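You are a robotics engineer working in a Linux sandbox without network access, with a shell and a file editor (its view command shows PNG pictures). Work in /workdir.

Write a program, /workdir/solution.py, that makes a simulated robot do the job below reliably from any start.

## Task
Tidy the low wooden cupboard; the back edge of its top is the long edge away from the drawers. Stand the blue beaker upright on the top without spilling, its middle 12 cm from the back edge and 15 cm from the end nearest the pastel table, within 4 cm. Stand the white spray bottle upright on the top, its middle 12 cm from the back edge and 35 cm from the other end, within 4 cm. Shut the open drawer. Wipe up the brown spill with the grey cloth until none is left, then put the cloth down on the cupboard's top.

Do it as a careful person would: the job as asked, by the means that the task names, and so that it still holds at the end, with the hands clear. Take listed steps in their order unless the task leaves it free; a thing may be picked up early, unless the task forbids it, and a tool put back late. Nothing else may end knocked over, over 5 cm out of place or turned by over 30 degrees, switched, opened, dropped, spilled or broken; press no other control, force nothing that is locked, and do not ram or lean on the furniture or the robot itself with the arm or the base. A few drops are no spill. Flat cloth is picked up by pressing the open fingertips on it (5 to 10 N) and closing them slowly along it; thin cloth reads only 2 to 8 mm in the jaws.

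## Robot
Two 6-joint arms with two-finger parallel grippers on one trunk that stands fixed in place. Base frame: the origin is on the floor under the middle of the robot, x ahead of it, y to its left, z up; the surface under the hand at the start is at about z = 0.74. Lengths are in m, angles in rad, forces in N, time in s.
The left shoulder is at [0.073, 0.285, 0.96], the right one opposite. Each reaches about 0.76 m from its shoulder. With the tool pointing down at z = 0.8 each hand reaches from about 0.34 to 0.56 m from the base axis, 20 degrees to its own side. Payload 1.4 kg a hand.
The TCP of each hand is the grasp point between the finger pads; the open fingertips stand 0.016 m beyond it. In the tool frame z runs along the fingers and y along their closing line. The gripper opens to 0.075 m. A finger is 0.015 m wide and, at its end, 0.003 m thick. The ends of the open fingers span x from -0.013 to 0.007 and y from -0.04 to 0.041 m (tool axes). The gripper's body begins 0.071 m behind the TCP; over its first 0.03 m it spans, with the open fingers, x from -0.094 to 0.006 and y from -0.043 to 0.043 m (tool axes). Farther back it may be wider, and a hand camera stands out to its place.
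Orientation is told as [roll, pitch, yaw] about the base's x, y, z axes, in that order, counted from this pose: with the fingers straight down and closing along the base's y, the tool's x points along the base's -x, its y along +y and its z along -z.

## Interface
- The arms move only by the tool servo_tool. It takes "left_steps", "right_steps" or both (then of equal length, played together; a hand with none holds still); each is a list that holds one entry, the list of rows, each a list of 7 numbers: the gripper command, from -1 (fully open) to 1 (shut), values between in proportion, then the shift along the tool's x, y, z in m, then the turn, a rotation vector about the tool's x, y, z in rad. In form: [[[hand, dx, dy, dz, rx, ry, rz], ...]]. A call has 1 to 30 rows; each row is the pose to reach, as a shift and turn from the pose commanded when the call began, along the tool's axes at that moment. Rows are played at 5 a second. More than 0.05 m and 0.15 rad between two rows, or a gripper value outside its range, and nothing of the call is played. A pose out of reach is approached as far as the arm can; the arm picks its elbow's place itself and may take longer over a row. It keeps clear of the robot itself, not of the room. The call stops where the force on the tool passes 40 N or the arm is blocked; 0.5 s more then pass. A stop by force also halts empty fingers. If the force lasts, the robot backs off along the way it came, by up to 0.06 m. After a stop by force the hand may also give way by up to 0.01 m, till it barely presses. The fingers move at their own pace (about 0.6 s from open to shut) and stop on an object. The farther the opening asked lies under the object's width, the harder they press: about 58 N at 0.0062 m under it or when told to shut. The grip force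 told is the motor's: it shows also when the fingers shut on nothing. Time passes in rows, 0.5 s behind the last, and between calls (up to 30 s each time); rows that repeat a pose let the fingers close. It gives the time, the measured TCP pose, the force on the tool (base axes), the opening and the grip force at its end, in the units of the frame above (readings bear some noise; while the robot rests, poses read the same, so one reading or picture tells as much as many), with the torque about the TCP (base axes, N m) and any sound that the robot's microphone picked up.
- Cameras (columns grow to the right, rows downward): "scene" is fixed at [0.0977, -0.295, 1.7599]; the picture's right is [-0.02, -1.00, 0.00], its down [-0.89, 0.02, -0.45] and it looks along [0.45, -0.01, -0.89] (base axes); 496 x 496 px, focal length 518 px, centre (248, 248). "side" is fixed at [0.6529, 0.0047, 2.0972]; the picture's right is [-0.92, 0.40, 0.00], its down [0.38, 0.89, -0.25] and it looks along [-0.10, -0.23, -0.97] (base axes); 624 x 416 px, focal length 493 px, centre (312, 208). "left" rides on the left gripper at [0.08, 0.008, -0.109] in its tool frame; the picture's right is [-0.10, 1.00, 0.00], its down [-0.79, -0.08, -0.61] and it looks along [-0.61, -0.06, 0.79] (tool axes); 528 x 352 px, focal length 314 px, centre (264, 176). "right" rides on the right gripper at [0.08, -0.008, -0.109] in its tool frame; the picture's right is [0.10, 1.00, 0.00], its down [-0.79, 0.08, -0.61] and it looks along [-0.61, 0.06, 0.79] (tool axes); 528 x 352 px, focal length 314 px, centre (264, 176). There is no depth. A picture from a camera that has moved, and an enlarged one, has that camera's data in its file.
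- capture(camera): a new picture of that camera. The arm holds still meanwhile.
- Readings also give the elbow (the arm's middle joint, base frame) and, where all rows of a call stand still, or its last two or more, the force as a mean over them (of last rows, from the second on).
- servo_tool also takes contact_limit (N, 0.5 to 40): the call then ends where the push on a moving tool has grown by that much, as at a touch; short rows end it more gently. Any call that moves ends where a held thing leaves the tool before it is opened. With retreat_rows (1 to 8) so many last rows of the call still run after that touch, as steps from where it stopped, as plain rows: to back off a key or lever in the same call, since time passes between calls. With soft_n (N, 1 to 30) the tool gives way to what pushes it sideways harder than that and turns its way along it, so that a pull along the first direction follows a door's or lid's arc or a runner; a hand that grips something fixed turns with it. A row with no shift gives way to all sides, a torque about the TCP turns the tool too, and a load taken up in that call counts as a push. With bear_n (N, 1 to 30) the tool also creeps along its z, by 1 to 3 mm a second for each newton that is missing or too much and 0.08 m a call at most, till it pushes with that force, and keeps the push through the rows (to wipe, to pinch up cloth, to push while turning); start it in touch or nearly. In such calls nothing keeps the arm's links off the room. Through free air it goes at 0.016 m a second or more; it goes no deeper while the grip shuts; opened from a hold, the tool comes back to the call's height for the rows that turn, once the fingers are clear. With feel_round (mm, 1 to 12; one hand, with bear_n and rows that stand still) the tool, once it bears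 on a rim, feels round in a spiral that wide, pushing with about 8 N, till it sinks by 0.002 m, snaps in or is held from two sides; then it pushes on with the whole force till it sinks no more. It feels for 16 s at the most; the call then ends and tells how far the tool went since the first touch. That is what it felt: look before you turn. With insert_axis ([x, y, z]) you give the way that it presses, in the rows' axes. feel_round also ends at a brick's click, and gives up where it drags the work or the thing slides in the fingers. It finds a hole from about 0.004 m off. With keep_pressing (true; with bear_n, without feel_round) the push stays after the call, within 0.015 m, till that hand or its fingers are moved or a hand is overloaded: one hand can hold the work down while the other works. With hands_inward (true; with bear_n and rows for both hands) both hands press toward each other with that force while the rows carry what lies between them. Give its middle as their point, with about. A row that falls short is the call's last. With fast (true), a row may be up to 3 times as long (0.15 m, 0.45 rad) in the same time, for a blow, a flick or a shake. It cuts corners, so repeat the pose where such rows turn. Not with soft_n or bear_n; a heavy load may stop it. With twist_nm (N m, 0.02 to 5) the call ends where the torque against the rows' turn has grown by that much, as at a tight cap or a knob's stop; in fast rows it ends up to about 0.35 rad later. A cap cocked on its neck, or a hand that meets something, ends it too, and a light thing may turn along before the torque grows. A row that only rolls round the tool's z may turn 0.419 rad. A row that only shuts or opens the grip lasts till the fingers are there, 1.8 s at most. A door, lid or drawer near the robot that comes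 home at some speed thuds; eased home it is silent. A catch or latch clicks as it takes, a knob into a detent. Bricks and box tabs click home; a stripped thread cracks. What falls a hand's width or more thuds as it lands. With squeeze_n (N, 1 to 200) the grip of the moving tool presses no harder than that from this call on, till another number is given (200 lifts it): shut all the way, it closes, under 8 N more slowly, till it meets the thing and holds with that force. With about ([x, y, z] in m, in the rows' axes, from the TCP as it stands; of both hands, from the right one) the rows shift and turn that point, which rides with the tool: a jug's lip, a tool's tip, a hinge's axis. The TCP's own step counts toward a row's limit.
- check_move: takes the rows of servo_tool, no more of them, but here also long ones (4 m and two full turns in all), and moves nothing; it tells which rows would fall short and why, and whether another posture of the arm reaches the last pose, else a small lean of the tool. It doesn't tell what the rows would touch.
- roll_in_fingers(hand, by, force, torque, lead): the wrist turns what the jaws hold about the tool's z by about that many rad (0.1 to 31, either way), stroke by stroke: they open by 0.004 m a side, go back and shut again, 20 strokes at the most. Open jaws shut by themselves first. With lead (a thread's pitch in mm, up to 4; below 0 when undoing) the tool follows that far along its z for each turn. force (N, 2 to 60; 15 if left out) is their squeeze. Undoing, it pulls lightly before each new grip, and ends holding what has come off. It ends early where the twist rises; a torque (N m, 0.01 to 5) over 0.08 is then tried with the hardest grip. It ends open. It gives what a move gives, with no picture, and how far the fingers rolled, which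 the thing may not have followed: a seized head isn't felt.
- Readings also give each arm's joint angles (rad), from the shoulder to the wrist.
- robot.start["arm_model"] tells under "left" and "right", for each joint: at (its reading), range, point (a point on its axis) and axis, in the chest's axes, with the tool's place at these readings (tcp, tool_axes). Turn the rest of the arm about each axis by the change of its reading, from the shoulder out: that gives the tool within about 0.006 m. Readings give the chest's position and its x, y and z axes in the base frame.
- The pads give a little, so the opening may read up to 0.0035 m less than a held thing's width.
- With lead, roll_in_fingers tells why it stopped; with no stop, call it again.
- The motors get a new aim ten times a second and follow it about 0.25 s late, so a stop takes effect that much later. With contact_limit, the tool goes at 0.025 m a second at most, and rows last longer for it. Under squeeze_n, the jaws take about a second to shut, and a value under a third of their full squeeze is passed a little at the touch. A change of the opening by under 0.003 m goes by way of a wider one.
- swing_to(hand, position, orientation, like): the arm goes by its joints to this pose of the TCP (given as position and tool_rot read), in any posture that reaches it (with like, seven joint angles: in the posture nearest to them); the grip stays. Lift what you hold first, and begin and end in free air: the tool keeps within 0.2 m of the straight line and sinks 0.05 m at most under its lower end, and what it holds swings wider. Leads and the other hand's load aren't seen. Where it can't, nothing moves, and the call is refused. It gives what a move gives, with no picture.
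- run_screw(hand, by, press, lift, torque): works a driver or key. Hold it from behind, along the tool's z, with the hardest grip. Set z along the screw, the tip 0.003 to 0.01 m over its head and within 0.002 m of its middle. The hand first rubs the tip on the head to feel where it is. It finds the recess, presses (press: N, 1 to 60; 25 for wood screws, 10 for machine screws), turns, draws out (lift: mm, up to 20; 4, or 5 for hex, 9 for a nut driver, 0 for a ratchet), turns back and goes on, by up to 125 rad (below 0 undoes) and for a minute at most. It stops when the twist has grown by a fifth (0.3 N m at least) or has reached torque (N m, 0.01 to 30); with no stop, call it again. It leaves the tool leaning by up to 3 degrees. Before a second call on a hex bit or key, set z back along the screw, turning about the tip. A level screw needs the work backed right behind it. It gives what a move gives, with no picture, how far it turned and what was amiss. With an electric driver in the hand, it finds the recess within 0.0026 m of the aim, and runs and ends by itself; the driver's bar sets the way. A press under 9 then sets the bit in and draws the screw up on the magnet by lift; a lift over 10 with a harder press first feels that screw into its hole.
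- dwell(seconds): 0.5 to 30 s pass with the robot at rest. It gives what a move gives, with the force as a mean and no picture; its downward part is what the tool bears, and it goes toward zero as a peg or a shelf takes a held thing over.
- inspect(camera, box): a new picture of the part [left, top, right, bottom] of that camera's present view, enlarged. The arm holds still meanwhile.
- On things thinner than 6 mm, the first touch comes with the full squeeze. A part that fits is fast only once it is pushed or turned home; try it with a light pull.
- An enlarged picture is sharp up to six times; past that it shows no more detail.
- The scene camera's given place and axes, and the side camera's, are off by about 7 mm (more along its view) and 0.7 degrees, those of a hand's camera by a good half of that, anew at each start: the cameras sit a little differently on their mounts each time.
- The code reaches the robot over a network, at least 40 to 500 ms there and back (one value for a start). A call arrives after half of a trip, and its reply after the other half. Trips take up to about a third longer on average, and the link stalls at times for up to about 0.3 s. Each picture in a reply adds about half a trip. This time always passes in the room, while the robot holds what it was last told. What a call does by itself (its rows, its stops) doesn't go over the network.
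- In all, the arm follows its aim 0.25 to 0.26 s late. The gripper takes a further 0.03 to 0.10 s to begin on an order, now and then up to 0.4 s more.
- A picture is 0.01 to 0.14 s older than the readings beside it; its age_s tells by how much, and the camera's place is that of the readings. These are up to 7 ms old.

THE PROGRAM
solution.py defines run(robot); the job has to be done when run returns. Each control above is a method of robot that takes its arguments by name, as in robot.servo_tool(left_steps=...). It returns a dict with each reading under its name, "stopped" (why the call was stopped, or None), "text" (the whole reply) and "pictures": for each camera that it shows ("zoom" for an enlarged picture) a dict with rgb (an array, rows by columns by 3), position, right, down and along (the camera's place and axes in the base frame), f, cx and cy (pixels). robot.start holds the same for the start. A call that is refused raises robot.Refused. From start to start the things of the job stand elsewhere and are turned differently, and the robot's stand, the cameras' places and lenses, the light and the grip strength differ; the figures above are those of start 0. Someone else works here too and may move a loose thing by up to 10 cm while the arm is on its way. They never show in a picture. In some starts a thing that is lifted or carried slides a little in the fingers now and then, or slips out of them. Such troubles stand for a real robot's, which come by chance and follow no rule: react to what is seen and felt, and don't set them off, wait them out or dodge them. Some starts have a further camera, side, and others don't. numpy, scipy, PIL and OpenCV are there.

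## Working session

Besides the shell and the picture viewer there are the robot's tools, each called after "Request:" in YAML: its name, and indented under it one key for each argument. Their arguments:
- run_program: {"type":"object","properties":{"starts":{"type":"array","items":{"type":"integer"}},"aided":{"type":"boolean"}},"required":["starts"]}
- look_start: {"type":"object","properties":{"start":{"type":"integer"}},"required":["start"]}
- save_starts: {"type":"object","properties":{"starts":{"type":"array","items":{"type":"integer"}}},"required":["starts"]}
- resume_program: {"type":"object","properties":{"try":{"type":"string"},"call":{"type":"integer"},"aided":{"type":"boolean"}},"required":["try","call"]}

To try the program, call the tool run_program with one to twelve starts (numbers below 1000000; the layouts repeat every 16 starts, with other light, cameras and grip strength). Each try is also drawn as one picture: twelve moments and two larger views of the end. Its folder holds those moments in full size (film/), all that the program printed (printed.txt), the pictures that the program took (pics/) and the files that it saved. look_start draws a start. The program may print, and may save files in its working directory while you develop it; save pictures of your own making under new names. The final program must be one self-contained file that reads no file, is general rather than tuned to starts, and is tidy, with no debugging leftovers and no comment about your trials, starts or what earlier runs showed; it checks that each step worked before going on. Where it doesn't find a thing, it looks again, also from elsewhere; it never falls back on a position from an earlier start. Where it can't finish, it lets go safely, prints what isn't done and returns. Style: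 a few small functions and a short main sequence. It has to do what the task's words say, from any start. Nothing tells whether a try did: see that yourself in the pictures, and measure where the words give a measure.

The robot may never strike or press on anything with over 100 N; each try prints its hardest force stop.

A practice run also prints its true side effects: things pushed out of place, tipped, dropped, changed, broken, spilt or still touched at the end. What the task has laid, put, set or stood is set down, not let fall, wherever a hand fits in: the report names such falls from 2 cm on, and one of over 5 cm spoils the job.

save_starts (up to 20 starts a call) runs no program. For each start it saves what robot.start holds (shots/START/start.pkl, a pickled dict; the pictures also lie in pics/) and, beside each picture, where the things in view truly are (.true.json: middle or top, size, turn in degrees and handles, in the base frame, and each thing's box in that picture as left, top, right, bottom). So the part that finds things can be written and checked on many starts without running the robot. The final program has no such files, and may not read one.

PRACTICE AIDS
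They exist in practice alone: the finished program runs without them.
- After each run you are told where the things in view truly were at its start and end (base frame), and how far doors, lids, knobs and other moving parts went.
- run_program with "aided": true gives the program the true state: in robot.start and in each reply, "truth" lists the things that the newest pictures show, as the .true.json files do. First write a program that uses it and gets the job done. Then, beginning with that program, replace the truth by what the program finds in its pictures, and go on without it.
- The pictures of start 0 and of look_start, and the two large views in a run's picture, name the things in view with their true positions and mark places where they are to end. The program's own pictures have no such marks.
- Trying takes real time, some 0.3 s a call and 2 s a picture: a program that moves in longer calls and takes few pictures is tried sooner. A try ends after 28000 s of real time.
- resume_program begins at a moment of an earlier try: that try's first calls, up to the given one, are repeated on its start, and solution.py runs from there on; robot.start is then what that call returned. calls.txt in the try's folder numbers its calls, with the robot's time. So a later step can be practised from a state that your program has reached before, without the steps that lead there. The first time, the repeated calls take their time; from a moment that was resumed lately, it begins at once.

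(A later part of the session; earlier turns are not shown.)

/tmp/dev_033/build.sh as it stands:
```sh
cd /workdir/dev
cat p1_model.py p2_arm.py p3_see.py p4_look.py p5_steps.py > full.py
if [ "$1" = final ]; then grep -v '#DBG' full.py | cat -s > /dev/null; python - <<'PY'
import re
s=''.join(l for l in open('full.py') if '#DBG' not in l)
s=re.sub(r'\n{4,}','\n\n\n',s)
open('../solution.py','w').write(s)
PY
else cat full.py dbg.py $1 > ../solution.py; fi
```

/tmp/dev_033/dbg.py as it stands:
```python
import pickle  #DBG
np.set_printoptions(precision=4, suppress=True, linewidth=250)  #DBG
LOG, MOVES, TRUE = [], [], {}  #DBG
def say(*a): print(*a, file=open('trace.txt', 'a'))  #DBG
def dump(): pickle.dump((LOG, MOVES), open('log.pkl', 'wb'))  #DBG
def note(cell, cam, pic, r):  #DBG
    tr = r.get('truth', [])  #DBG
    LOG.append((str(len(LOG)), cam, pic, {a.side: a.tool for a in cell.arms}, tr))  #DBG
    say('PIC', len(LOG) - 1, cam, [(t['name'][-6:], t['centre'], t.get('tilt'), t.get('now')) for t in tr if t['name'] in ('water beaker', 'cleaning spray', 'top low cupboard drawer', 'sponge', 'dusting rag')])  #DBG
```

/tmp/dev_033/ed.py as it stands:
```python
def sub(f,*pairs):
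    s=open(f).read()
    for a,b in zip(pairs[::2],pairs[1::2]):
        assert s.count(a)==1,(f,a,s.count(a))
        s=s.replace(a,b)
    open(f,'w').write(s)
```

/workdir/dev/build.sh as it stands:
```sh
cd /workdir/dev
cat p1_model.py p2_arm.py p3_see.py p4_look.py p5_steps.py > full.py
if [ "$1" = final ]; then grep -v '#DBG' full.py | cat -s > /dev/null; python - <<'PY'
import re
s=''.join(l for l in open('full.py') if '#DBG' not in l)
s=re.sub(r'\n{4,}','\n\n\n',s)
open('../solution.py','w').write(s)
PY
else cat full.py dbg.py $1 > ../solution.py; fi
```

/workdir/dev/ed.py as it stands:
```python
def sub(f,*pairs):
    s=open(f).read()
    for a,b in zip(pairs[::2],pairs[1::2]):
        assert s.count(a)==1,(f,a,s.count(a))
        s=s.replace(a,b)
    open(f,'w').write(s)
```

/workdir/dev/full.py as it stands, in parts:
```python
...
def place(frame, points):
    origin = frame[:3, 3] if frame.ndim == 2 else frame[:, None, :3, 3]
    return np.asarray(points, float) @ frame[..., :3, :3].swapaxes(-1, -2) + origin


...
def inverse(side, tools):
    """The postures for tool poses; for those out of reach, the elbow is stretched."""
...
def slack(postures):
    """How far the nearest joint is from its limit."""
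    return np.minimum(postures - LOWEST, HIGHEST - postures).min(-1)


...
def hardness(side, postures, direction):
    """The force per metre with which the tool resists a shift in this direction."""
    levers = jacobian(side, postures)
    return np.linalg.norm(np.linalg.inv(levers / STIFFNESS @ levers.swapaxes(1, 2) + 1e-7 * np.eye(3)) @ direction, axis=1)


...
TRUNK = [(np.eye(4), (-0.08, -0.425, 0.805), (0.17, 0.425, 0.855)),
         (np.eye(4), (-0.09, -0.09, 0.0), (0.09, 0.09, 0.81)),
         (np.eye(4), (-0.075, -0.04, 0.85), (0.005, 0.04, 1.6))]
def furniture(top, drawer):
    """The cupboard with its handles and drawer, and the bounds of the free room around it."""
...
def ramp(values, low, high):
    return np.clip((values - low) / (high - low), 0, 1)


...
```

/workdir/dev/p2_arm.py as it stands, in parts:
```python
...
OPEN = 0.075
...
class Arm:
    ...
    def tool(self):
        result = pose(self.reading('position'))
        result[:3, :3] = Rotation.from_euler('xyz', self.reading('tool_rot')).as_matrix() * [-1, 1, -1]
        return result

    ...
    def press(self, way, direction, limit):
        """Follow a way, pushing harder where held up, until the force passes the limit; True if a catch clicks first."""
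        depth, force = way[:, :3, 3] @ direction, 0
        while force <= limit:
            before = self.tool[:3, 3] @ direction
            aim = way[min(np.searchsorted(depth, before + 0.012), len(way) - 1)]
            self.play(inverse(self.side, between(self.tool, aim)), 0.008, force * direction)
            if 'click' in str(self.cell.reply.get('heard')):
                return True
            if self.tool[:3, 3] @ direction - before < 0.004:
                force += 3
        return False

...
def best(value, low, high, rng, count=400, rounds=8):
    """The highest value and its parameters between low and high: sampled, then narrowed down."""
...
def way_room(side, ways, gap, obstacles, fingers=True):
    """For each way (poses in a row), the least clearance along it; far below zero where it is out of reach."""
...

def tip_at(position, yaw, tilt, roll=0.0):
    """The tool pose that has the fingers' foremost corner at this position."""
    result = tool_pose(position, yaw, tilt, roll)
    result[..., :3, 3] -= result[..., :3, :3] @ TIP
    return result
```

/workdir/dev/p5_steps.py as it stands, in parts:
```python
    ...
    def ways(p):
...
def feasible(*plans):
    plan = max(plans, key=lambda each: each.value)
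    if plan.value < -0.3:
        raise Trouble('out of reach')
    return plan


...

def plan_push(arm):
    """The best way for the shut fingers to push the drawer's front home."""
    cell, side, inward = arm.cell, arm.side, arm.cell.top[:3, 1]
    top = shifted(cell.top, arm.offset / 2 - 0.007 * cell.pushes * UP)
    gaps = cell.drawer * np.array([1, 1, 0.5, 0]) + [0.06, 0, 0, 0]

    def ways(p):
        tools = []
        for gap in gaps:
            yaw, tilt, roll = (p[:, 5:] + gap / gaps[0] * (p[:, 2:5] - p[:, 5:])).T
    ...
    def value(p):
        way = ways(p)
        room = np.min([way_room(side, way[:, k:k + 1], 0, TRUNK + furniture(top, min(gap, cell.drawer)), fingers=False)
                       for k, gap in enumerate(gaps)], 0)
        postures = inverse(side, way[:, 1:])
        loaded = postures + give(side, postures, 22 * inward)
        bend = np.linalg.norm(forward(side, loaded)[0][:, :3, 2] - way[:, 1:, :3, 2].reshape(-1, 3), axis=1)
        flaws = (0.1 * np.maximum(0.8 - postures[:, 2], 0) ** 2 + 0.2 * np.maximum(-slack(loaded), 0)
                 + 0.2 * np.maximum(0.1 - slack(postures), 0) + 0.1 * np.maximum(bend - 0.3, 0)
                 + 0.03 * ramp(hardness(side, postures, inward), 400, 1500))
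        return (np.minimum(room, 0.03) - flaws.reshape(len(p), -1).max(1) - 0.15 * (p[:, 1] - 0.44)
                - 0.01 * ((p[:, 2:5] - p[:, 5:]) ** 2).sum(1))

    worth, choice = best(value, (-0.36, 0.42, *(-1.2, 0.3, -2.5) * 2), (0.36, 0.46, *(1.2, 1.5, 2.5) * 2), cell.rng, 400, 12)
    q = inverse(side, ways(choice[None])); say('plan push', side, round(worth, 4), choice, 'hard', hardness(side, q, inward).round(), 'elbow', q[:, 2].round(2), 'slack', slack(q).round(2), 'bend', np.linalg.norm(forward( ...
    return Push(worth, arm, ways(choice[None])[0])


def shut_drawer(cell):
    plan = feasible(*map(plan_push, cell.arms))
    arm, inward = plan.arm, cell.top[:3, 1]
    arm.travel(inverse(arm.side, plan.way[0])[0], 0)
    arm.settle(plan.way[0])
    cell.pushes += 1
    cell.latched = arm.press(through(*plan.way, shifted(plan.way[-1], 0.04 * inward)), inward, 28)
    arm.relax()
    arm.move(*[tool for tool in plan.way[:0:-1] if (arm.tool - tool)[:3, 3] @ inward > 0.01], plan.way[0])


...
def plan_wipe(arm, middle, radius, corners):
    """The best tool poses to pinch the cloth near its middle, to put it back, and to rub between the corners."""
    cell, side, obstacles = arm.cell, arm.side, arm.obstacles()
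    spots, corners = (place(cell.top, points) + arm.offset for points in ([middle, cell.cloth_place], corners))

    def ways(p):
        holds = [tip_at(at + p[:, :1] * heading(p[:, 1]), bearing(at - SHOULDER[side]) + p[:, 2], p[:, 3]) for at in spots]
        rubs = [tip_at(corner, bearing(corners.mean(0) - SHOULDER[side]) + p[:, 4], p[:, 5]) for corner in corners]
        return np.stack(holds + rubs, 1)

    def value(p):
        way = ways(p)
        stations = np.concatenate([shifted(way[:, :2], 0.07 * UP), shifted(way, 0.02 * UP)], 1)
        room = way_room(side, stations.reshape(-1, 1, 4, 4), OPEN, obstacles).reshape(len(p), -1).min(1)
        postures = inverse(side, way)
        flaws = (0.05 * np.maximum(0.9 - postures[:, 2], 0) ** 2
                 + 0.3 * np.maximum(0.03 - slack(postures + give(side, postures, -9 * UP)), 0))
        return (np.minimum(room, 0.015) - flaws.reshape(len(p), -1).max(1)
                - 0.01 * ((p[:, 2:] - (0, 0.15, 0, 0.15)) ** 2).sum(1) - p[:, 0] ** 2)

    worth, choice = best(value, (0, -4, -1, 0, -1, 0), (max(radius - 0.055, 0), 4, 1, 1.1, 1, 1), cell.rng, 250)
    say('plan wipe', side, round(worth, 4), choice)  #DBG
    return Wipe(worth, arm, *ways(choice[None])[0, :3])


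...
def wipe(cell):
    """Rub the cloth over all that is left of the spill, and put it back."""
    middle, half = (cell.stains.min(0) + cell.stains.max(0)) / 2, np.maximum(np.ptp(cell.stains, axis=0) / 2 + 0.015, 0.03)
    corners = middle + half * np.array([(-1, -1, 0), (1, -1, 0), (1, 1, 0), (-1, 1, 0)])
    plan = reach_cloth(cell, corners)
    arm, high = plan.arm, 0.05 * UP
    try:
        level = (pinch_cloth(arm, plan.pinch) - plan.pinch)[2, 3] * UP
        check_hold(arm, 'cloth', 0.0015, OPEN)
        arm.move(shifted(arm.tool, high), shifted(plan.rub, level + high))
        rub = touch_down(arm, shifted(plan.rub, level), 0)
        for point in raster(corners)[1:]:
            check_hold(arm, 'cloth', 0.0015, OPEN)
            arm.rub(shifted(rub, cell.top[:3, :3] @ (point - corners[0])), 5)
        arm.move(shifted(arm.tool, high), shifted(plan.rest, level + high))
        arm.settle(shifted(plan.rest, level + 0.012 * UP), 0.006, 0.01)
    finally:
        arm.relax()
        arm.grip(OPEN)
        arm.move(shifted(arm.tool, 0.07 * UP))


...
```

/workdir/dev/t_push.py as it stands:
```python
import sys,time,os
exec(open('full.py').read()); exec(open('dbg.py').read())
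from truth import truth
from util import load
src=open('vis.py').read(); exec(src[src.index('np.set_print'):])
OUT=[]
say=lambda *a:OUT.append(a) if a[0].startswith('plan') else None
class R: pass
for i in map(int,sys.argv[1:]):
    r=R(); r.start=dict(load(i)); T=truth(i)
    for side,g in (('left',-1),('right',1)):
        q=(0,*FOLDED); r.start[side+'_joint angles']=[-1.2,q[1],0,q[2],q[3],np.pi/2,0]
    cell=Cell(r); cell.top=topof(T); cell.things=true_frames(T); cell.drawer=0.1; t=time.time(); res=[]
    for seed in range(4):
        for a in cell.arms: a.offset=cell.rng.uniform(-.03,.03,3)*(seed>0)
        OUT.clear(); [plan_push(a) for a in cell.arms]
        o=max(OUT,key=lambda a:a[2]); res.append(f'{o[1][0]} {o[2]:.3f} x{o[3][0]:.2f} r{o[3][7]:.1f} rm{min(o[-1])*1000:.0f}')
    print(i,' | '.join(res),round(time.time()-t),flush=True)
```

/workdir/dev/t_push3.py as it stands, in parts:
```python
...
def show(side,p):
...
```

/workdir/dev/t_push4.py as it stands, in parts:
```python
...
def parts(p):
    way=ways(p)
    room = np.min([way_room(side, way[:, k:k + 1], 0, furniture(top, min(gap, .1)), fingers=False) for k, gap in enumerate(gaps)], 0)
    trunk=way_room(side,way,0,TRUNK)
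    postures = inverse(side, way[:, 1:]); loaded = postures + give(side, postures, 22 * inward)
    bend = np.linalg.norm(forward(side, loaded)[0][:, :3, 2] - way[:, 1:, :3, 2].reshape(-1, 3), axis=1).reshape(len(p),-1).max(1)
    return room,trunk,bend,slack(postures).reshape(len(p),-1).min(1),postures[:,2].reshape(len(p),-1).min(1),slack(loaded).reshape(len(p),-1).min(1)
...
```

```bash
cd /workdir/runs; grep -n "STEP shut" -A32 031_start2/trace.txt | cut -c1-230; ls 033_start50/film; ls 033_start50/pics | head -50 | tr '\n' ' '
```

```text
82:STEP shut the drawer
83-PIC 15 scene [('beaker', [0.445, -0.582, 0.805], 0, None), (' spray', [0.711, -0.301, 0.875], 0, None), ('drawer', [0.442, -0.159, 0.355], None, 0.1), ('ng rag', [0.708, -0.031, 0.743], None, None)]
84-drawer edge 0.42885327 0.108
85-plan push left -0.0102 [-0.1521  0.4599 -0.2926  0.8396  1.0639 -0.3336  0.8248  1.1147] hard [1445. 2155. 3392. 6038.] elbow [1.79 1.58 1.34 0.99] slack [0.19 0.21 0.19 0.1 ]
86-plan push right 0.0061 [-0.1356  0.4573  0.8769  0.6939 -0.1251  0.5861  0.8953 -0.7517] hard [258. 397. 511. 593.] elbow [1.11 1.11 1.05 0.92] slack [0.25 0.23 0.18 0.1 ]
87-    r 30 t 156.0 [0.6132, -0.1905, 1.0788] err [ 250. -267.  605.] F [-1.6, -1.6, 0.1] gap 0.0001 q [0.05 0.39 1.42 0.16 0.47 0.21] lag [  0. -15.  15.  10. -15.  -4.]   
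88-    r 30 t 162.7 [0.4155, 0.1267, 0.5562] err [53. 50. 82.] F [-1.7, -3.5, 3.9] gap 0.0001 q [ 0.93  1.55  1.11 -0.12 -0.31  0.59] lag [ -3.   6. -25.  31.   1.   1.]   
89-    r 4 t 164.1 [0.3635, 0.0793, 0.476] err [1. 2. 2.] F [-0.2, 0.0, 1.7] gap 0.0001 q [ 1.02  1.74  1.09 -0.15 -0.53  0.67] lag [ -0.  -2. -20.  33.   4.   7.]   
90-    r 1 t 164.9 [0.3633, 0.0793, 0.4758] err [1. 2. 2.] F [-1.8, -1.6, 3.2] gap 0.0001 q [ 1.02  1.74  1.09 -0.15 -0.53  0.67] lag [ -0.  -1. -20.  33.   4.   7.]   
91-    r 2 t 166.1 [0.3698, 0.0757, 0.4761] err [-1.  7.  2.] F [-3.7, -4.6, 7.4] gap 0.0001 q [ 1.01  1.75  1.09 -0.18 -0.54  0.63] lag [  7.  -1. -18.  19.   6.  15.]   
92-    r 1 t 166.9 [0.3756, 0.0689, 0.4762] err [-1.  6.  2.] F [-1.3, -0.8, 1.4] gap 0.0001 q [ 1.    1.75  1.09 -0.18 -0.55  0.6 ] lag [  5.  -1. -18.  28.   3.  18.]   
93-    r 1 t 167.8 [0.3818, 0.0645, 0.4768] err [-1.  7.  3.] F [-0.7, -0.9, 2.7] gap 0.0001 q [ 0.99  1.75  1.09 -0.19 -0.56  0.57] lag [  7.  -5. -18.  25.   6.  14.]   
94-    r 1 t 168.6 [0.3879, 0.0614, 0.478] err [-0.  9.  4.] F [-0.1, 1.2, 0.3] gap 0.0001 q [ 0.98  1.75  1.1  -0.2  -0.56  0.54] lag [  6.  -7. -16.  19.   9.  13.]   
95-    r 1 t 169.4 [0.3923, 0.0534, 0.4758] err [-1.  6.  2.] F [-2.0, -2.4, 4.2] gap 0.0001 q [ 0.97  1.76  1.09 -0.21 -0.57  0.51] lag [  9.  -2. -18.  28.   3.  17.]   
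96-    r 1 t 170.3 [0.3964, 0.0507, 0.4764] err [-3.  9.  3.] F [-0.9, 3.6, -0.6] gap 0.0001 q [ 0.96  1.76  1.1  -0.23 -0.57  0.47] lag [12. -9. -7. 13. 12. 13.]   
97-    r 1 t 171.1 [0.3964, 0.0502, 0.4762] err [-6. 11.  3.] F [-1.4, 1.3, 2.0] gap 0.0001 q [ 0.96  1.76  1.1  -0.23 -0.57  0.46] lag [17. -9. -6. 19. 16. 22.]   
98-    r 3 t 172.4 [0.397, 0.0479, 0.4755] err [-8. 12.  2.] F [-5.9, 2.6, 4.8] gap 0.0001 q [ 0.96  1.76  1.11 -0.24 -0.57  0.44] lag [ 38. -14.  -2.   4.  65.  28.]   
99-    r 3 t 173.6 [0.3972, 0.0467, 0.4752] err [-8. 11.  2.] F [-8.5, 2.0, 5.2] gap 0.0001 q [ 0.95  1.76  1.11 -0.24 -0.57  0.44] lag [ 54. -14.  -4.  -4. 111.  38.]   
100-    r 3 t 174.9 [0.3977, 0.0451, 0.475] err [-7.  9.  2.] F [-8.3, 6.7, 2.1] gap 0.0001 q [ 0.95  1.76  1.1  -0.23 -0.57  0.44] lag [ 70. -17. -12.  -1. 155.  45.]   
101-    r 3 t 176.1 [0.3985, 0.0426, 0.4743] err [-9.  9.  1.] F [-15.2, 3.6, 11.2] gap 0.0001 q [ 0.95  1.77  1.1  -0.22 -0.58  0.42] lag [ 92. -19. -15.   3. 199.  52.]   
102-    r 3 t 177.4 [0.3999, 0.0405, 0.4744] err [-8.  7.  1.] F [-12.0, 11.7, 2.0] gap 0.0001 q [ 0.95  1.77  1.1  -0.22 -0.58  0.41] lag [107. -21. -15.  -6. 244.  56.]   
103-    r 3 t 178.6 [0.4106, 0.0286, 0.474] err [ 0. -2.  1.] F [-10.6, 10.8, -0.5] gap 0.0001 q [ 0.92  1.77  1.1  -0.24 -0.59  0.39] lag [103. -20. -12. -28. 280.  64.]   
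104-    r 2 t 179.6 [0.42, 0.0187, 0.4738] err [-1. -2.  1.] F [-10.2, 9.5, 1.1] gap 0.0001 q [ 0.9   1.78  1.1  -0.26 -0.6   0.34] lag [102. -22.   0. -27. 281.  67.]   
105-    r 2 t 180.7 [0.4315, 0.0075, 0.4737] err [-0. -2.  1.] F [-11.7, 10.6, -0.3] gap 0.0001 q [ 0.87  1.79  1.08 -0.27 -0.62  0.28] lag [101. -22.   6. -20. 272.  70.]   
106-    r 2 t 181.7 [0.4427, -0.004, 0.4733] err [-0. -3.  1.] F [-15.0, 5.2, 9.0] gap 0.0001 q [ 0.85  1.81  1.06 -0.28 -0.64  0.2 ] lag [102. -15.   2.  -6. 258.  60.]   
107-    r 2 t 182.8 [0.4542, -0.0155, 0.4733] err [ 1. -5.  1.] F [-12.8, 8.1, 3.3] gap 0.0001 q [ 0.83  1.83  1.02 -0.28 -0.67  0.14] lag [102. -10.  -2.   5. 241.  62.]   
108-    r 3 t 184.0 [0.469, -0.0304, 0.4733] err [ 2. -6.  1.] F [-18.5, 6.5, 9.8] gap 0.0001 q [ 0.79  1.86  0.98 -0.28 -0.69  0.07] lag [ 98.  -8.   5.  12. 229.  66.]   ['heard: click']
109-    r 3 t 185.2 [0.4649, -0.0248, 0.4714] err [-4.  6. -2.] F [-0.7, -0.8, 1.7] gap 0.0001 q [ 0.8   1.86  0.98 -0.28 -0.68  0.08] lag [10.  0.  5. -4. 11. 11.]   
110-    r 8 t 187.6 [0.3599, 0.068, 0.465] err [-3. -9. -9.] F [0.3, -0.5, -0.1] gap 0.0001 q [ 1.02  1.77  1.09 -0.16 -0.54  0.66] lag [ -3.  26. -22.  28.  -6.   2.]   
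111-    r 30 t 194.8 [0.3159, -0.1519, 1.2472] err [164. -88. 100.] F [-1.5, 1.2, -1.1] gap 0.0749 q [ 0.71 -0.61  1.78  0.56 -0.31 -0.12] lag [-33. -43.  19.  -3.  40.  14.]   
112-    r 18 t 197.1 [0.2294, -0.2539, 1.2858] err [  77. -190.  138.] F [-1.3, 0.9, 4.8] gap 0.0749 q [ 0.   -1.04  1.87  0.64  0.34 -0.24] lag [-1195.  -290.  -132.  -113.   339.  -244.]   
113-PIC 16 scene [('beaker', [0.445, -0.582, 0.805], 0, None), (' spray', [0.711, -0.301, 0.875], 0, None), ('drawer', [0.513, -0.23, 0.355], None, -0.0), ('ng rag', [0.708, -0.031, 0.743], None, None)]
114-drawer edge 0.07212723 0.106
00_0s.png
01_35s.png
02_66s.png
03_89s.png
04_108s.png
05_147s.png
06_187s.png
07_231s.png
08_269s.png
09_290s.png
10_370s.png
11_384s.png
000_left.json 000_left.png 000_right.json 000_right.png 000_scene.json 000_scene.png 000_side.json 000_side.png 004_scene.json 004_scene.png 005_scene.json 005_scene.png 006_scene.json 006_scene.png 009_scene.json 009_scene.png 010_right.json 010_right.png 015_scene.json 015_scene.png 016_right.json 016_right.png 024_right.json 024_right.png 028_right.json 028_right.png 034_scene.json 034_scene.png 035_scene.json 035_scene.png 036_scene.json 036_scene.png 039_scene.json 039_scene.png 040_right.json 040_right.png 045_scene.json 045_scene.png 046_right.json 046_right.png 049_right.json 049_right.png 054_right.json 054_right.png 060_scene.json 060_scene.png 061_scene.json 061_scene.png 062_scene.json 062_scene.png 
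```

```bash
cd /workdir/dev; export OMP_NUM_THREADS=1; cp p5_steps.py old4_p5.py; cp p2_arm.py old4_p2.py; cat > e.py <<'E'
from ed import sub
sub('p2_arm.py',
'''def tip_at(''','''def cramped(side, ways, gap, margin):
    """For each way, how much nearer than the margin it comes to the trunk; close to that the robot stops short."""
    room = way_room(side, ways.reshape(-1, 1, 4, 4), gap, TRUNK).reshape(len(ways), -1).min(1)
    return np.maximum(margin - room, 0)


def tip_at(''',
'''            if self.tool[:3, 3] @ direction - before < 0.004:
''','''            if 'leant' in self.cell.reply['text']:
                break
            if self.tool[:3, 3] @ direction - before < 0.004:
''',
'''        """Follow a way, pushing harder where held up, until the force passes the limit; True if a catch clicks first."""''',
'''        """Follow a way, pushing harder where held up, till the limit is passed or the arm leans; True if a catch clicks."""''')
sub('p5_steps.py',
'''def plan_push(arm):
    """The best way for the shut fingers to push the drawer's front home."""''',
'''def plan_push(arm, span):
    """The best way for the shut fingers to push the drawer home, at a point within this span of its front."""''',
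'''        room = np.min([way_room(side, way[:, k:k + 1], 0, TRUNK + furniture(top, min(gap, cell.drawer)), fingers=False)
                       for k, gap in enumerate(gaps)], 0)''',
'''        room = np.min([way_room(side, way[:, k:k + 1], 0, furniture(top, min(gap, cell.drawer)), fingers=False)
                       for k, gap in enumerate(gaps)], 0)''',
'''        return (np.minimum(room, 0.03) - flaws.reshape(len(p), -1).max(1) - 0.15 * (p[:, 1] - 0.44)
                - 0.01 * ((p[:, 2:5] - p[:, 5:]) ** 2).sum(1))

    worth, choice = best(value, (-0.36, 0.42, *(-1.2, 0.3, -2.5) * 2), (0.36, 0.46, *(1.2, 1.5, 2.5) * 2), cell.rng, 400, 12)''',
'''        return (np.minimum(room, 0.03) - 2 * cramped(side, way, 0, 0.02) - flaws.reshape(len(p), -1).max(1)
                - 0.15 * (p[:, 1] - 0.44) - 0.006 * ((p[:, 2:5] - p[:, 5:]) ** 2).sum(1))

    low, high = (span[0], 0.42, *(-1.2, 0.1, -2) * 2), (span[1], 0.46, *(1.2, 1.5, 2) * 2)
    worth, choice = best(value, low, high, cell.rng, 400, 16)''',
"'room', [way_room(side, ways(choice[None])[:, k:k + 1], 0, TRUNK + furniture(","'trunk', way_room(side, ways(choice[None]), 0, TRUNK).round(3), 'room', [way_room(side, ways(choice[None])[:, k:k + 1], 0, furniture(",
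'''    plan = feasible(*map(plan_push, cell.arms))''',
'''    plan = feasible(*(plan_push(arm, span) for arm in cell.arms for span in ((-0.36, 0), (0, 0.36))))''',
'''place(cell.top, points) + arm.offset for points''','''place(cell.top, points) + arm.offset / 2 for points''',
'''        return (np.minimum(room, 0.015) - flaws.reshape(len(p), -1).max(1)
                - 0.01 * ((p[:, 2:] - (0, 0.15, 0, 0.15)) ** 2).sum(1) - p[:, 0] ** 2)

    worth, choice = best(value, (0, -4, -1, 0, -1, 0), (max(radius - 0.055, 0), 4, 1, 1.1, 1, 1), cell.rng, 250)
    say('plan wipe', side, round(worth, 4), choice)  #DBG''',
'''        return (np.minimum(room, 0.015) - 2 * cramped(side, way, OPEN, 0.035) - flaws.reshape(len(p), -1).max(1)
                - (p[:, 2:] - (0, 0.15, 0, 0.15)) ** 2 @ (0.004, 0.02, 0.004, 0.02) - p[:, 0] ** 2)

    worth, choice = best(value, (0, -4, -1.7, 0, -1.7, -0.2), (max(radius - 0.055, 0), 4, 1.7, 1.1, 1.7, 1), cell.rng, 250, 10)
    say('plan wipe', side, round(worth, 4), choice, 'trunk', way_room(side, ways(choice[None]).reshape(-1, 1, 4, 4), OPEN, TRUNK).round(3), 'slack', slack(inverse(side, ways(choice[None]))).round(2), 'elbow', inverse(side, ways(choice[None]))[:, 2].round(2))  #DBG''',
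'''/ 2 + 0.015, 0.03)''','''/ 2 + 0.02, 0.03)''')
E
python e.py; bash build.sh; sed -i 's/\[plan_push(a) for a in cell.arms\]/[plan_push(a,s) for a in cell.arms for s in ((-.36,0),(0,.36))]/; s/rm{min(o\[-1\])\*1000:.0f}/t{o[3][3]:.2f},{o[3][6]:.2f} rm{min(o[-1])*1000:.0f} tr{o[-3][0]*1000:.0f} b{max(o[-5]):.2f}/; s/cell=Cell(r);/cell=Cell(r); cell.rng=np.random.default_rng(i);/' t_push.py; (python t_push.py 0 1 2 3 4 8 10 > a.txt & python t_push.py 16 17 18 19 34 20 26 > b.txt; wait); cat a.txt b.txt
```

```text
0 r 0.019 x-0.13 r-1.1 t0.47,0.96 rm30 tr20 b0.40 | r 0.020 x-0.12 r-1.2 t0.48,0.94 rm30 tr20 b0.40 | r 0.015 x-0.12 r-1.1 t0.37,0.89 rm27 tr20 b0.40 | r 0.020 x-0.13 r-1.2 t0.48,0.93 rm30 tr20 b0.39 61
1 l 0.020 x0.17 r1.2 t0.56,0.92 rm30 tr21 b0.37 | l 0.021 x0.16 r1.3 t0.55,0.91 rm30 tr22 b0.37 | l 0.020 x0.16 r1.2 t0.55,0.92 rm30 tr20 b0.37 | l 0.021 x0.19 r1.3 t0.63,0.92 rm30 tr20 b0.36 49
2 r -0.003 x0.10 r-2.0 t0.21,0.62 rm1 tr21 b0.39 | r 0.004 x-0.13 r-0.8 t0.62,0.88 rm20 tr20 b0.44 | r -0.005 x0.13 r-2.0 t0.10,0.57 rm1 tr21 b0.39 | r -0.004 x0.19 r-2.0 t0.12,0.75 rm19 tr20 b0.37 64
3 r -0.003 x0.10 r-2.0 t0.19,0.62 rm0 tr22 b0.39 | r 0.001 x-0.13 r-0.8 t0.64,0.87 rm18 tr20 b0.45 | r -0.001 x0.10 r-2.0 t0.25,0.67 rm2 tr21 b0.39 | r -0.001 x0.19 r-1.9 t0.10,0.73 rm19 tr20 b0.38 59
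4 r 0.022 x-0.15 r-0.7 t0.93,1.08 rm30 tr22 b0.38 | r 0.017 x-0.14 r-0.8 t1.03,1.00 rm27 tr20 b0.37 | r 0.018 x-0.15 r-0.7 t0.92,1.05 rm27 tr21 b0.40 | r 0.020 x-0.15 r-0.7 t0.94,1.06 rm29 tr20 b0.38 53
8 r 0.015 x-0.12 r-1.1 t0.45,0.87 rm25 tr22 b0.38 | r 0.010 x-0.11 r-1.1 t0.40,0.79 rm20 tr26 b0.38 | r 0.015 x-0.12 r-1.1 t0.50,0.86 rm25 tr25 b0.38 | r 0.012 x-0.13 r-1.0 t0.54,0.88 rm24 tr21 b0.40 55
10 r 0.020 x-0.16 r-1.3 t0.55,0.91 rm30 tr20 b0.36 | r 0.022 x-0.17 r-1.3 t0.53,0.92 rm30 tr23 b0.37 | r 0.021 x-0.18 r-1.3 t0.57,0.92 rm30 tr21 b0.36 | r 0.021 x-0.17 r-1.3 t0.64,0.91 rm30 tr21 b0.35 51
16 r 0.019 x-0.12 r-1.2 t0.44,0.93 rm30 tr20 b0.40 | r 0.020 x-0.12 r-1.3 t0.42,0.93 rm30 tr21 b0.40 | r 0.015 x-0.12 r-1.1 t0.44,0.91 rm27 tr20 b0.40 | r 0.016 x-0.13 r-1.0 t0.53,0.95 rm28 tr20 b0.41 61
17 l 0.020 x0.16 r1.3 t0.59,0.91 rm30 tr21 b0.36 | l 0.022 x0.16 r1.3 t0.57,0.92 rm30 tr23 b0.36 | l 0.017 x0.15 r1.3 t0.58,0.92 rm30 tr23 b0.36 | l 0.019 x0.17 r1.3 t0.57,0.91 rm30 tr21 b0.36 48
18 r -0.003 x0.10 r-2.0 t0.21,0.61 rm1 tr21 b0.39 | r -0.003 x0.19 r-2.0 t0.11,0.71 rm14 tr20 b0.38 | r 0.005 x-0.13 r-0.9 t0.62,0.88 rm21 tr20 b0.44 | r 0.000 x0.10 r-2.0 t0.30,0.67 rm3 tr20 b0.38 60
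19 r -0.003 x0.10 r-2.0 t0.20,0.62 rm1 tr21 b0.39 | r -0.002 x0.14 r-2.0 t0.11,0.71 rm6 tr20 b0.39 | r -0.005 x0.10 r-2.0 t0.15,0.62 rm-0 tr20 b0.40 | r 0.000 x0.10 r-2.0 t0.30,0.64 rm3 tr21 b0.39 60
34 r -0.003 x0.10 r-2.0 t0.19,0.62 rm0 tr21 b0.39 | r -0.005 x0.14 r-2.0 t0.10,0.64 rm2 tr20 b0.39 | r -0.001 x0.19 r-2.0 t0.10,0.74 rm19 tr20 b0.37 | r -0.002 x0.10 r-2.0 t0.23,0.61 rm1 tr21 b0.38 66
20 r 0.022 x-0.15 r-0.7 t0.94,1.09 rm30 tr22 b0.38 | r 0.025 x-0.15 r-0.8 t0.99,1.06 rm30 tr20 b0.34 | r 0.019 x-0.15 r-0.7 t0.94,1.05 rm28 tr20 b0.39 | r 0.016 x-0.15 r-0.7 t0.94,1.03 rm26 tr22 b0.39 52
26 r 0.020 x-0.16 r-1.3 t0.52,0.92 rm30 tr23 b0.36 | r 0.021 x-0.19 r-1.3 t0.57,0.92 rm30 tr22 b0.38 | r 0.019 x-0.16 r-1.3 t0.55,0.92 rm30 tr23 b0.36 | r 0.020 x-0.18 r-1.3 t0.53,0.91 rm30 tr21 b0.36 52
```

```bash
cd /workdir/dev; export OMP_NUM_THREADS=1; cat > t_push5.py <<'E'
exec(open('t_push4.py').read().split("for B,S")[0])
def hard(p): return hardness(side,inverse(side,ways(p)[:,1:]),inward).reshape(len(p),-1)
for c in ([0.166,0.46,-0.278,0.1,-1.264,0.19,0.959,-1.245],[0.147,0.46,-0.448,0.158,-1.746,0.136,0.789,-2.175]):
    print(hard(np.array([c])).round())
for H in (700,900,1200,1600):
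    def value(p):
        room,trunk,bend,sl,el,ll=parts(p)
        return np.minimum(room,.03)-2*np.maximum(.02-trunk,0)-np.maximum(bend-.4,0)-np.maximum(.1-sl,0)-np.maximum(.7-el,0)-np.maximum(-ll,0)- 0.003 * ((p[:, 2:5] - p[:, 5:]) ** 2).sum(1)-0.15*(p[:,1]-.44)-np.maximum(hard(p).max(1)/H-1,0)*.1
    w,c=best(value,(0,.42,*(-1.5,0,-3.3)*2),(.36,.46,*(1.5,1.5,3.3)*2),rng,600,20)
    print(H,round(w,4),c,[x.round(3).item() for x in parts(c[None])],hard(c[None]).round()); show(side,c)
E
python t_push5.py
```

```text
[[ 458.  870. 1710.]]
[[ 444.  780. 1465.]]
700 0.0122 [ 0.167  0.459 -1.059  0.21  -2.569 -0.557  0.729 -2.82 ] [0.017, 0.022, 0.342, 0.121, 1.279, 0.119] [[351. 474. 695.]]
   0.16 [ 0.99  1.59  1.73  0.02 -0.06  0.27] plate:22(ball 6)
   0.1 [ 0.91  1.69  1.52  0.28 -0.22 -0.06] handles:44(ball 22) drawer:17(ball 29)
   0.05 [ 0.86  1.78  1.38  0.4  -0.39 -0.3 ] plate:35(ball 1) handles:24(ball 19) drawer:21(ball 29)
   0.0 [ 0.8   1.88  1.28  0.44 -0.59 -0.53] plate:22(ball 1) body:17(ball 16) handles:17(ball 19) drawer:29(ball 28)
900 0.0166 [ 0.165  0.453 -0.607  0.015 -1.94  -0.331  0.711 -2.604] [0.022, 0.021, 0.354, 0.155, 1.444, 0.147] [[381. 579. 888.]]
   0.16 [ 0.92  1.57  1.94 -0.36 -0.01  0.38] plate:21(ball 6) drawer:41(ball 29)
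   0.1 [ 0.9   1.62  1.75 -0.07 -0.22  0.02] plate:41(ball 6) handles:38(ball 22) drawer:22(ball 29)
   0.05 [ 0.88  1.72  1.6   0.09 -0.43 -0.26] handles:26(ball 22) drawer:25(ball 29)
   0.0 [ 0.84  1.85  1.44  0.17 -0.65 -0.54] plate:25(ball 1) body:22(ball 28) handles:25(ball 19) drawer:30(ball 28)
1200 0.0232 [ 0.152  0.46  -0.357  0.027 -1.849 -0.063  0.769 -2.427] [0.029, 0.02, 0.358, 0.172, 1.57, 0.156] [[ 439.  722. 1199.]]
   0.16 [ 0.95  1.54  1.9  -0.29 -0.02  0.25] plate:21(ball 6)
   0.1 [ 0.95  1.6   1.77 -0.1  -0.28 -0.06] plate:28(ball 6) drawer:31(ball 29)
   0.05 [ 0.94  1.69  1.67 -0.04 -0.51 -0.31] plate:35(ball 5) handles:40(ball 19) drawer:36(ball 28)
   0.0 [ 0.91  1.83  1.57 -0.08 -0.75 -0.6 ] plate:20(ball 2) body:29(ball 28) handles:29(ball 19) drawer:40(ball 28)
1600 0.0251 [ 0.17   0.455 -0.141  0.034 -1.2    0.137  0.917 -1.343] [0.03, 0.021, 0.366, 0.177, 1.77, 0.161] [[ 456.  872. 1591.]]
   0.16 [ 0.9   1.57  1.98 -0.4  -0.03  0.63] plate:22(ball 6) column:38(ball 13) drawer:37(ball 30)
   0.1 [ 0.92  1.59  1.92 -0.31 -0.36  0.5 ] plate:21(ball 6) handles:42(ball 22) drawer:30(ball 26)
   0.05 [ 0.93  1.68  1.85 -0.32 -0.64  0.39] plate:25(ball 6) handles:34(ball 22) drawer:34(ball 28)
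   0.0 [ 0.9   1.82  1.77 -0.48 -0.92  0.2 ] plate:22(ball 2) body:31(ball 29) handles:32(ball 30) drawer:39(ball 28)
```

```bash
cd /workdir/dev; export OMP_NUM_THREADS=1; cat > e.py <<'E'
from ed import sub
sub('p5_steps.py',
'''0.1 * np.maximum(bend - 0.3, 0)
                 + 0.03 * ramp(hardness(side, postures, inward), 400, 1500))''','''0.1 * np.maximum(bend - 0.3, 0)
                 + 0.03 * ramp(hardness(side, postures, inward), 1100, 3000))''',
'- 0.006 * ((p[:, 2:5]','- 0.004 * ((p[:, 2:5]',
'*(-1.2, 0.1, -2) * 2), (span[1], 0.46, *(1.2, 1.5, 2) * 2)','*(-1.2, 0, -2.5) * 2), (span[1], 0.46, *(1.2, 1.5, 2.5) * 2)')
E
python e.py; bash build.sh; sed -i 's/ b{max(o\[-5\]):.2f}/ b{max(o[-5]):.2f} h{max(o[5]):.0f}/' t_push.py; (python t_push.py 2 3 0 1 8 > a.txt & python t_push.py 18 19 34 4 10 > b.txt; wait); cat a.txt b.txt
```

```text
2 r 0.017 x0.15 r-2.3 t0.06,0.77 rm30 tr20 b0.38 h1332 | r 0.018 x0.15 r-2.3 t0.03,0.79 rm30 tr20 b0.38 h1439 | r 0.015 x0.17 r-1.4 t0.03,0.86 rm28 tr20 b0.38 h1396 | r 0.016 x0.18 r-1.6 t0.00,0.88 rm29 tr20 b0.37 h1492 61
3 r 0.018 x0.17 r-1.4 t0.00,0.91 rm30 tr22 b0.37 h1499 | r 0.017 x0.14 r-2.2 t0.02,0.79 rm30 tr20 b0.38 h1357 | r 0.018 x0.13 r-2.1 t0.25,0.83 rm30 tr20 b0.39 h1339 | r 0.016 x0.17 r-1.4 t0.03,0.89 rm29 tr20 b0.37 h1397 60
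0 r 0.019 x-0.14 r-0.9 t0.59,1.00 rm30 tr20 b0.41 h675 | r 0.021 x-0.12 r-1.2 t0.52,0.94 rm30 tr20 b0.39 h565 | r 0.016 x-0.12 r-1.1 t0.40,0.90 rm27 tr20 b0.40 h647 | r 0.021 x-0.13 r-1.2 t0.51,0.94 rm30 tr21 b0.39 h629 63
1 l 0.027 x0.09 r1.6 t0.54,0.90 rm30 tr20 b0.35 h758 | l 0.027 x0.11 r1.5 t0.59,1.03 rm32 tr20 b0.35 h845 | l 0.025 x0.12 r1.3 t0.54,0.93 rm30 tr20 b0.36 h718 | l 0.028 x0.10 r1.3 t0.65,1.00 rm31 tr20 b0.35 h880 47
8 r 0.017 x-0.13 r-1.0 t0.57,0.93 rm27 tr21 b0.39 h607 | r 0.013 x0.16 r-2.5 t0.07,0.72 rm20 tr20 b0.37 h1308 | r 0.018 x-0.13 r-1.0 t0.58,0.92 rm27 tr22 b0.38 h627 | r 0.014 x0.17 r-2.5 t0.00,0.81 rm25 tr21 b0.36 h1399 56
18 r 0.017 x0.18 r-1.6 t0.03,0.88 rm29 tr21 b0.37 h1511 | r 0.018 x0.19 r-1.7 t0.07,0.89 rm29 tr21 b0.37 h1467 | r 0.015 x0.15 r-2.2 t0.05,0.78 rm28 tr20 b0.38 h1470 | r 0.021 x0.14 r-2.5 t0.24,0.84 rm30 tr22 b0.38 h1296 64
19 r 0.018 x0.18 r-1.5 t0.00,0.89 rm30 tr22 b0.37 h1471 | r 0.018 x0.15 r-2.2 t0.10,0.79 rm30 tr20 b0.39 h1327 | r 0.011 x0.15 r-2.3 t0.04,0.73 rm25 tr20 b0.38 h1255 | r 0.021 x0.14 r-2.5 t0.21,0.83 rm31 tr20 b0.38 h1296 60
34 r 0.018 x0.18 r-1.5 t0.02,0.90 rm30 tr20 b0.37 h1466 | r 0.015 x0.16 r-1.3 t0.00,0.86 rm27 tr20 b0.38 h1431 | r 0.018 x0.17 r-1.3 t0.07,0.91 rm30 tr20 b0.38 h1502 | r 0.021 x0.15 r-2.4 t0.15,0.79 rm30 tr20 b0.38 h1344 65
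4 r 0.022 x-0.14 r-0.9 t0.94,1.07 rm30 tr23 b0.37 h498 | r 0.018 x-0.15 r-0.7 t1.00,1.04 rm27 tr21 b0.37 h488 | r 0.019 x-0.15 r-0.7 t0.92,1.05 rm28 tr20 b0.39 h489 | r 0.021 x-0.15 r-0.8 t0.95,1.06 rm29 tr20 b0.37 h492 52
10 r 0.027 x-0.10 r-1.5 t0.55,0.92 rm30 tr22 b0.35 h807 | r 0.028 x-0.11 r-1.3 t0.64,1.06 rm33 tr20 b0.35 h799 | r 0.028 x-0.11 r-1.5 t0.63,1.00 rm31 tr20 b0.35 h874 | r 0.029 x-0.11 r-1.3 t0.70,0.97 rm32 tr20 b0.34 h855 50
```

```bash
cd /workdir/dev; cat > x_dw.py <<'E'
STEPS = STEPS[2:4]
E
bash build.sh x_dw.py; python -c "import ast;ast.parse(open('../solution.py').read())"
```

```text
(no output)
```

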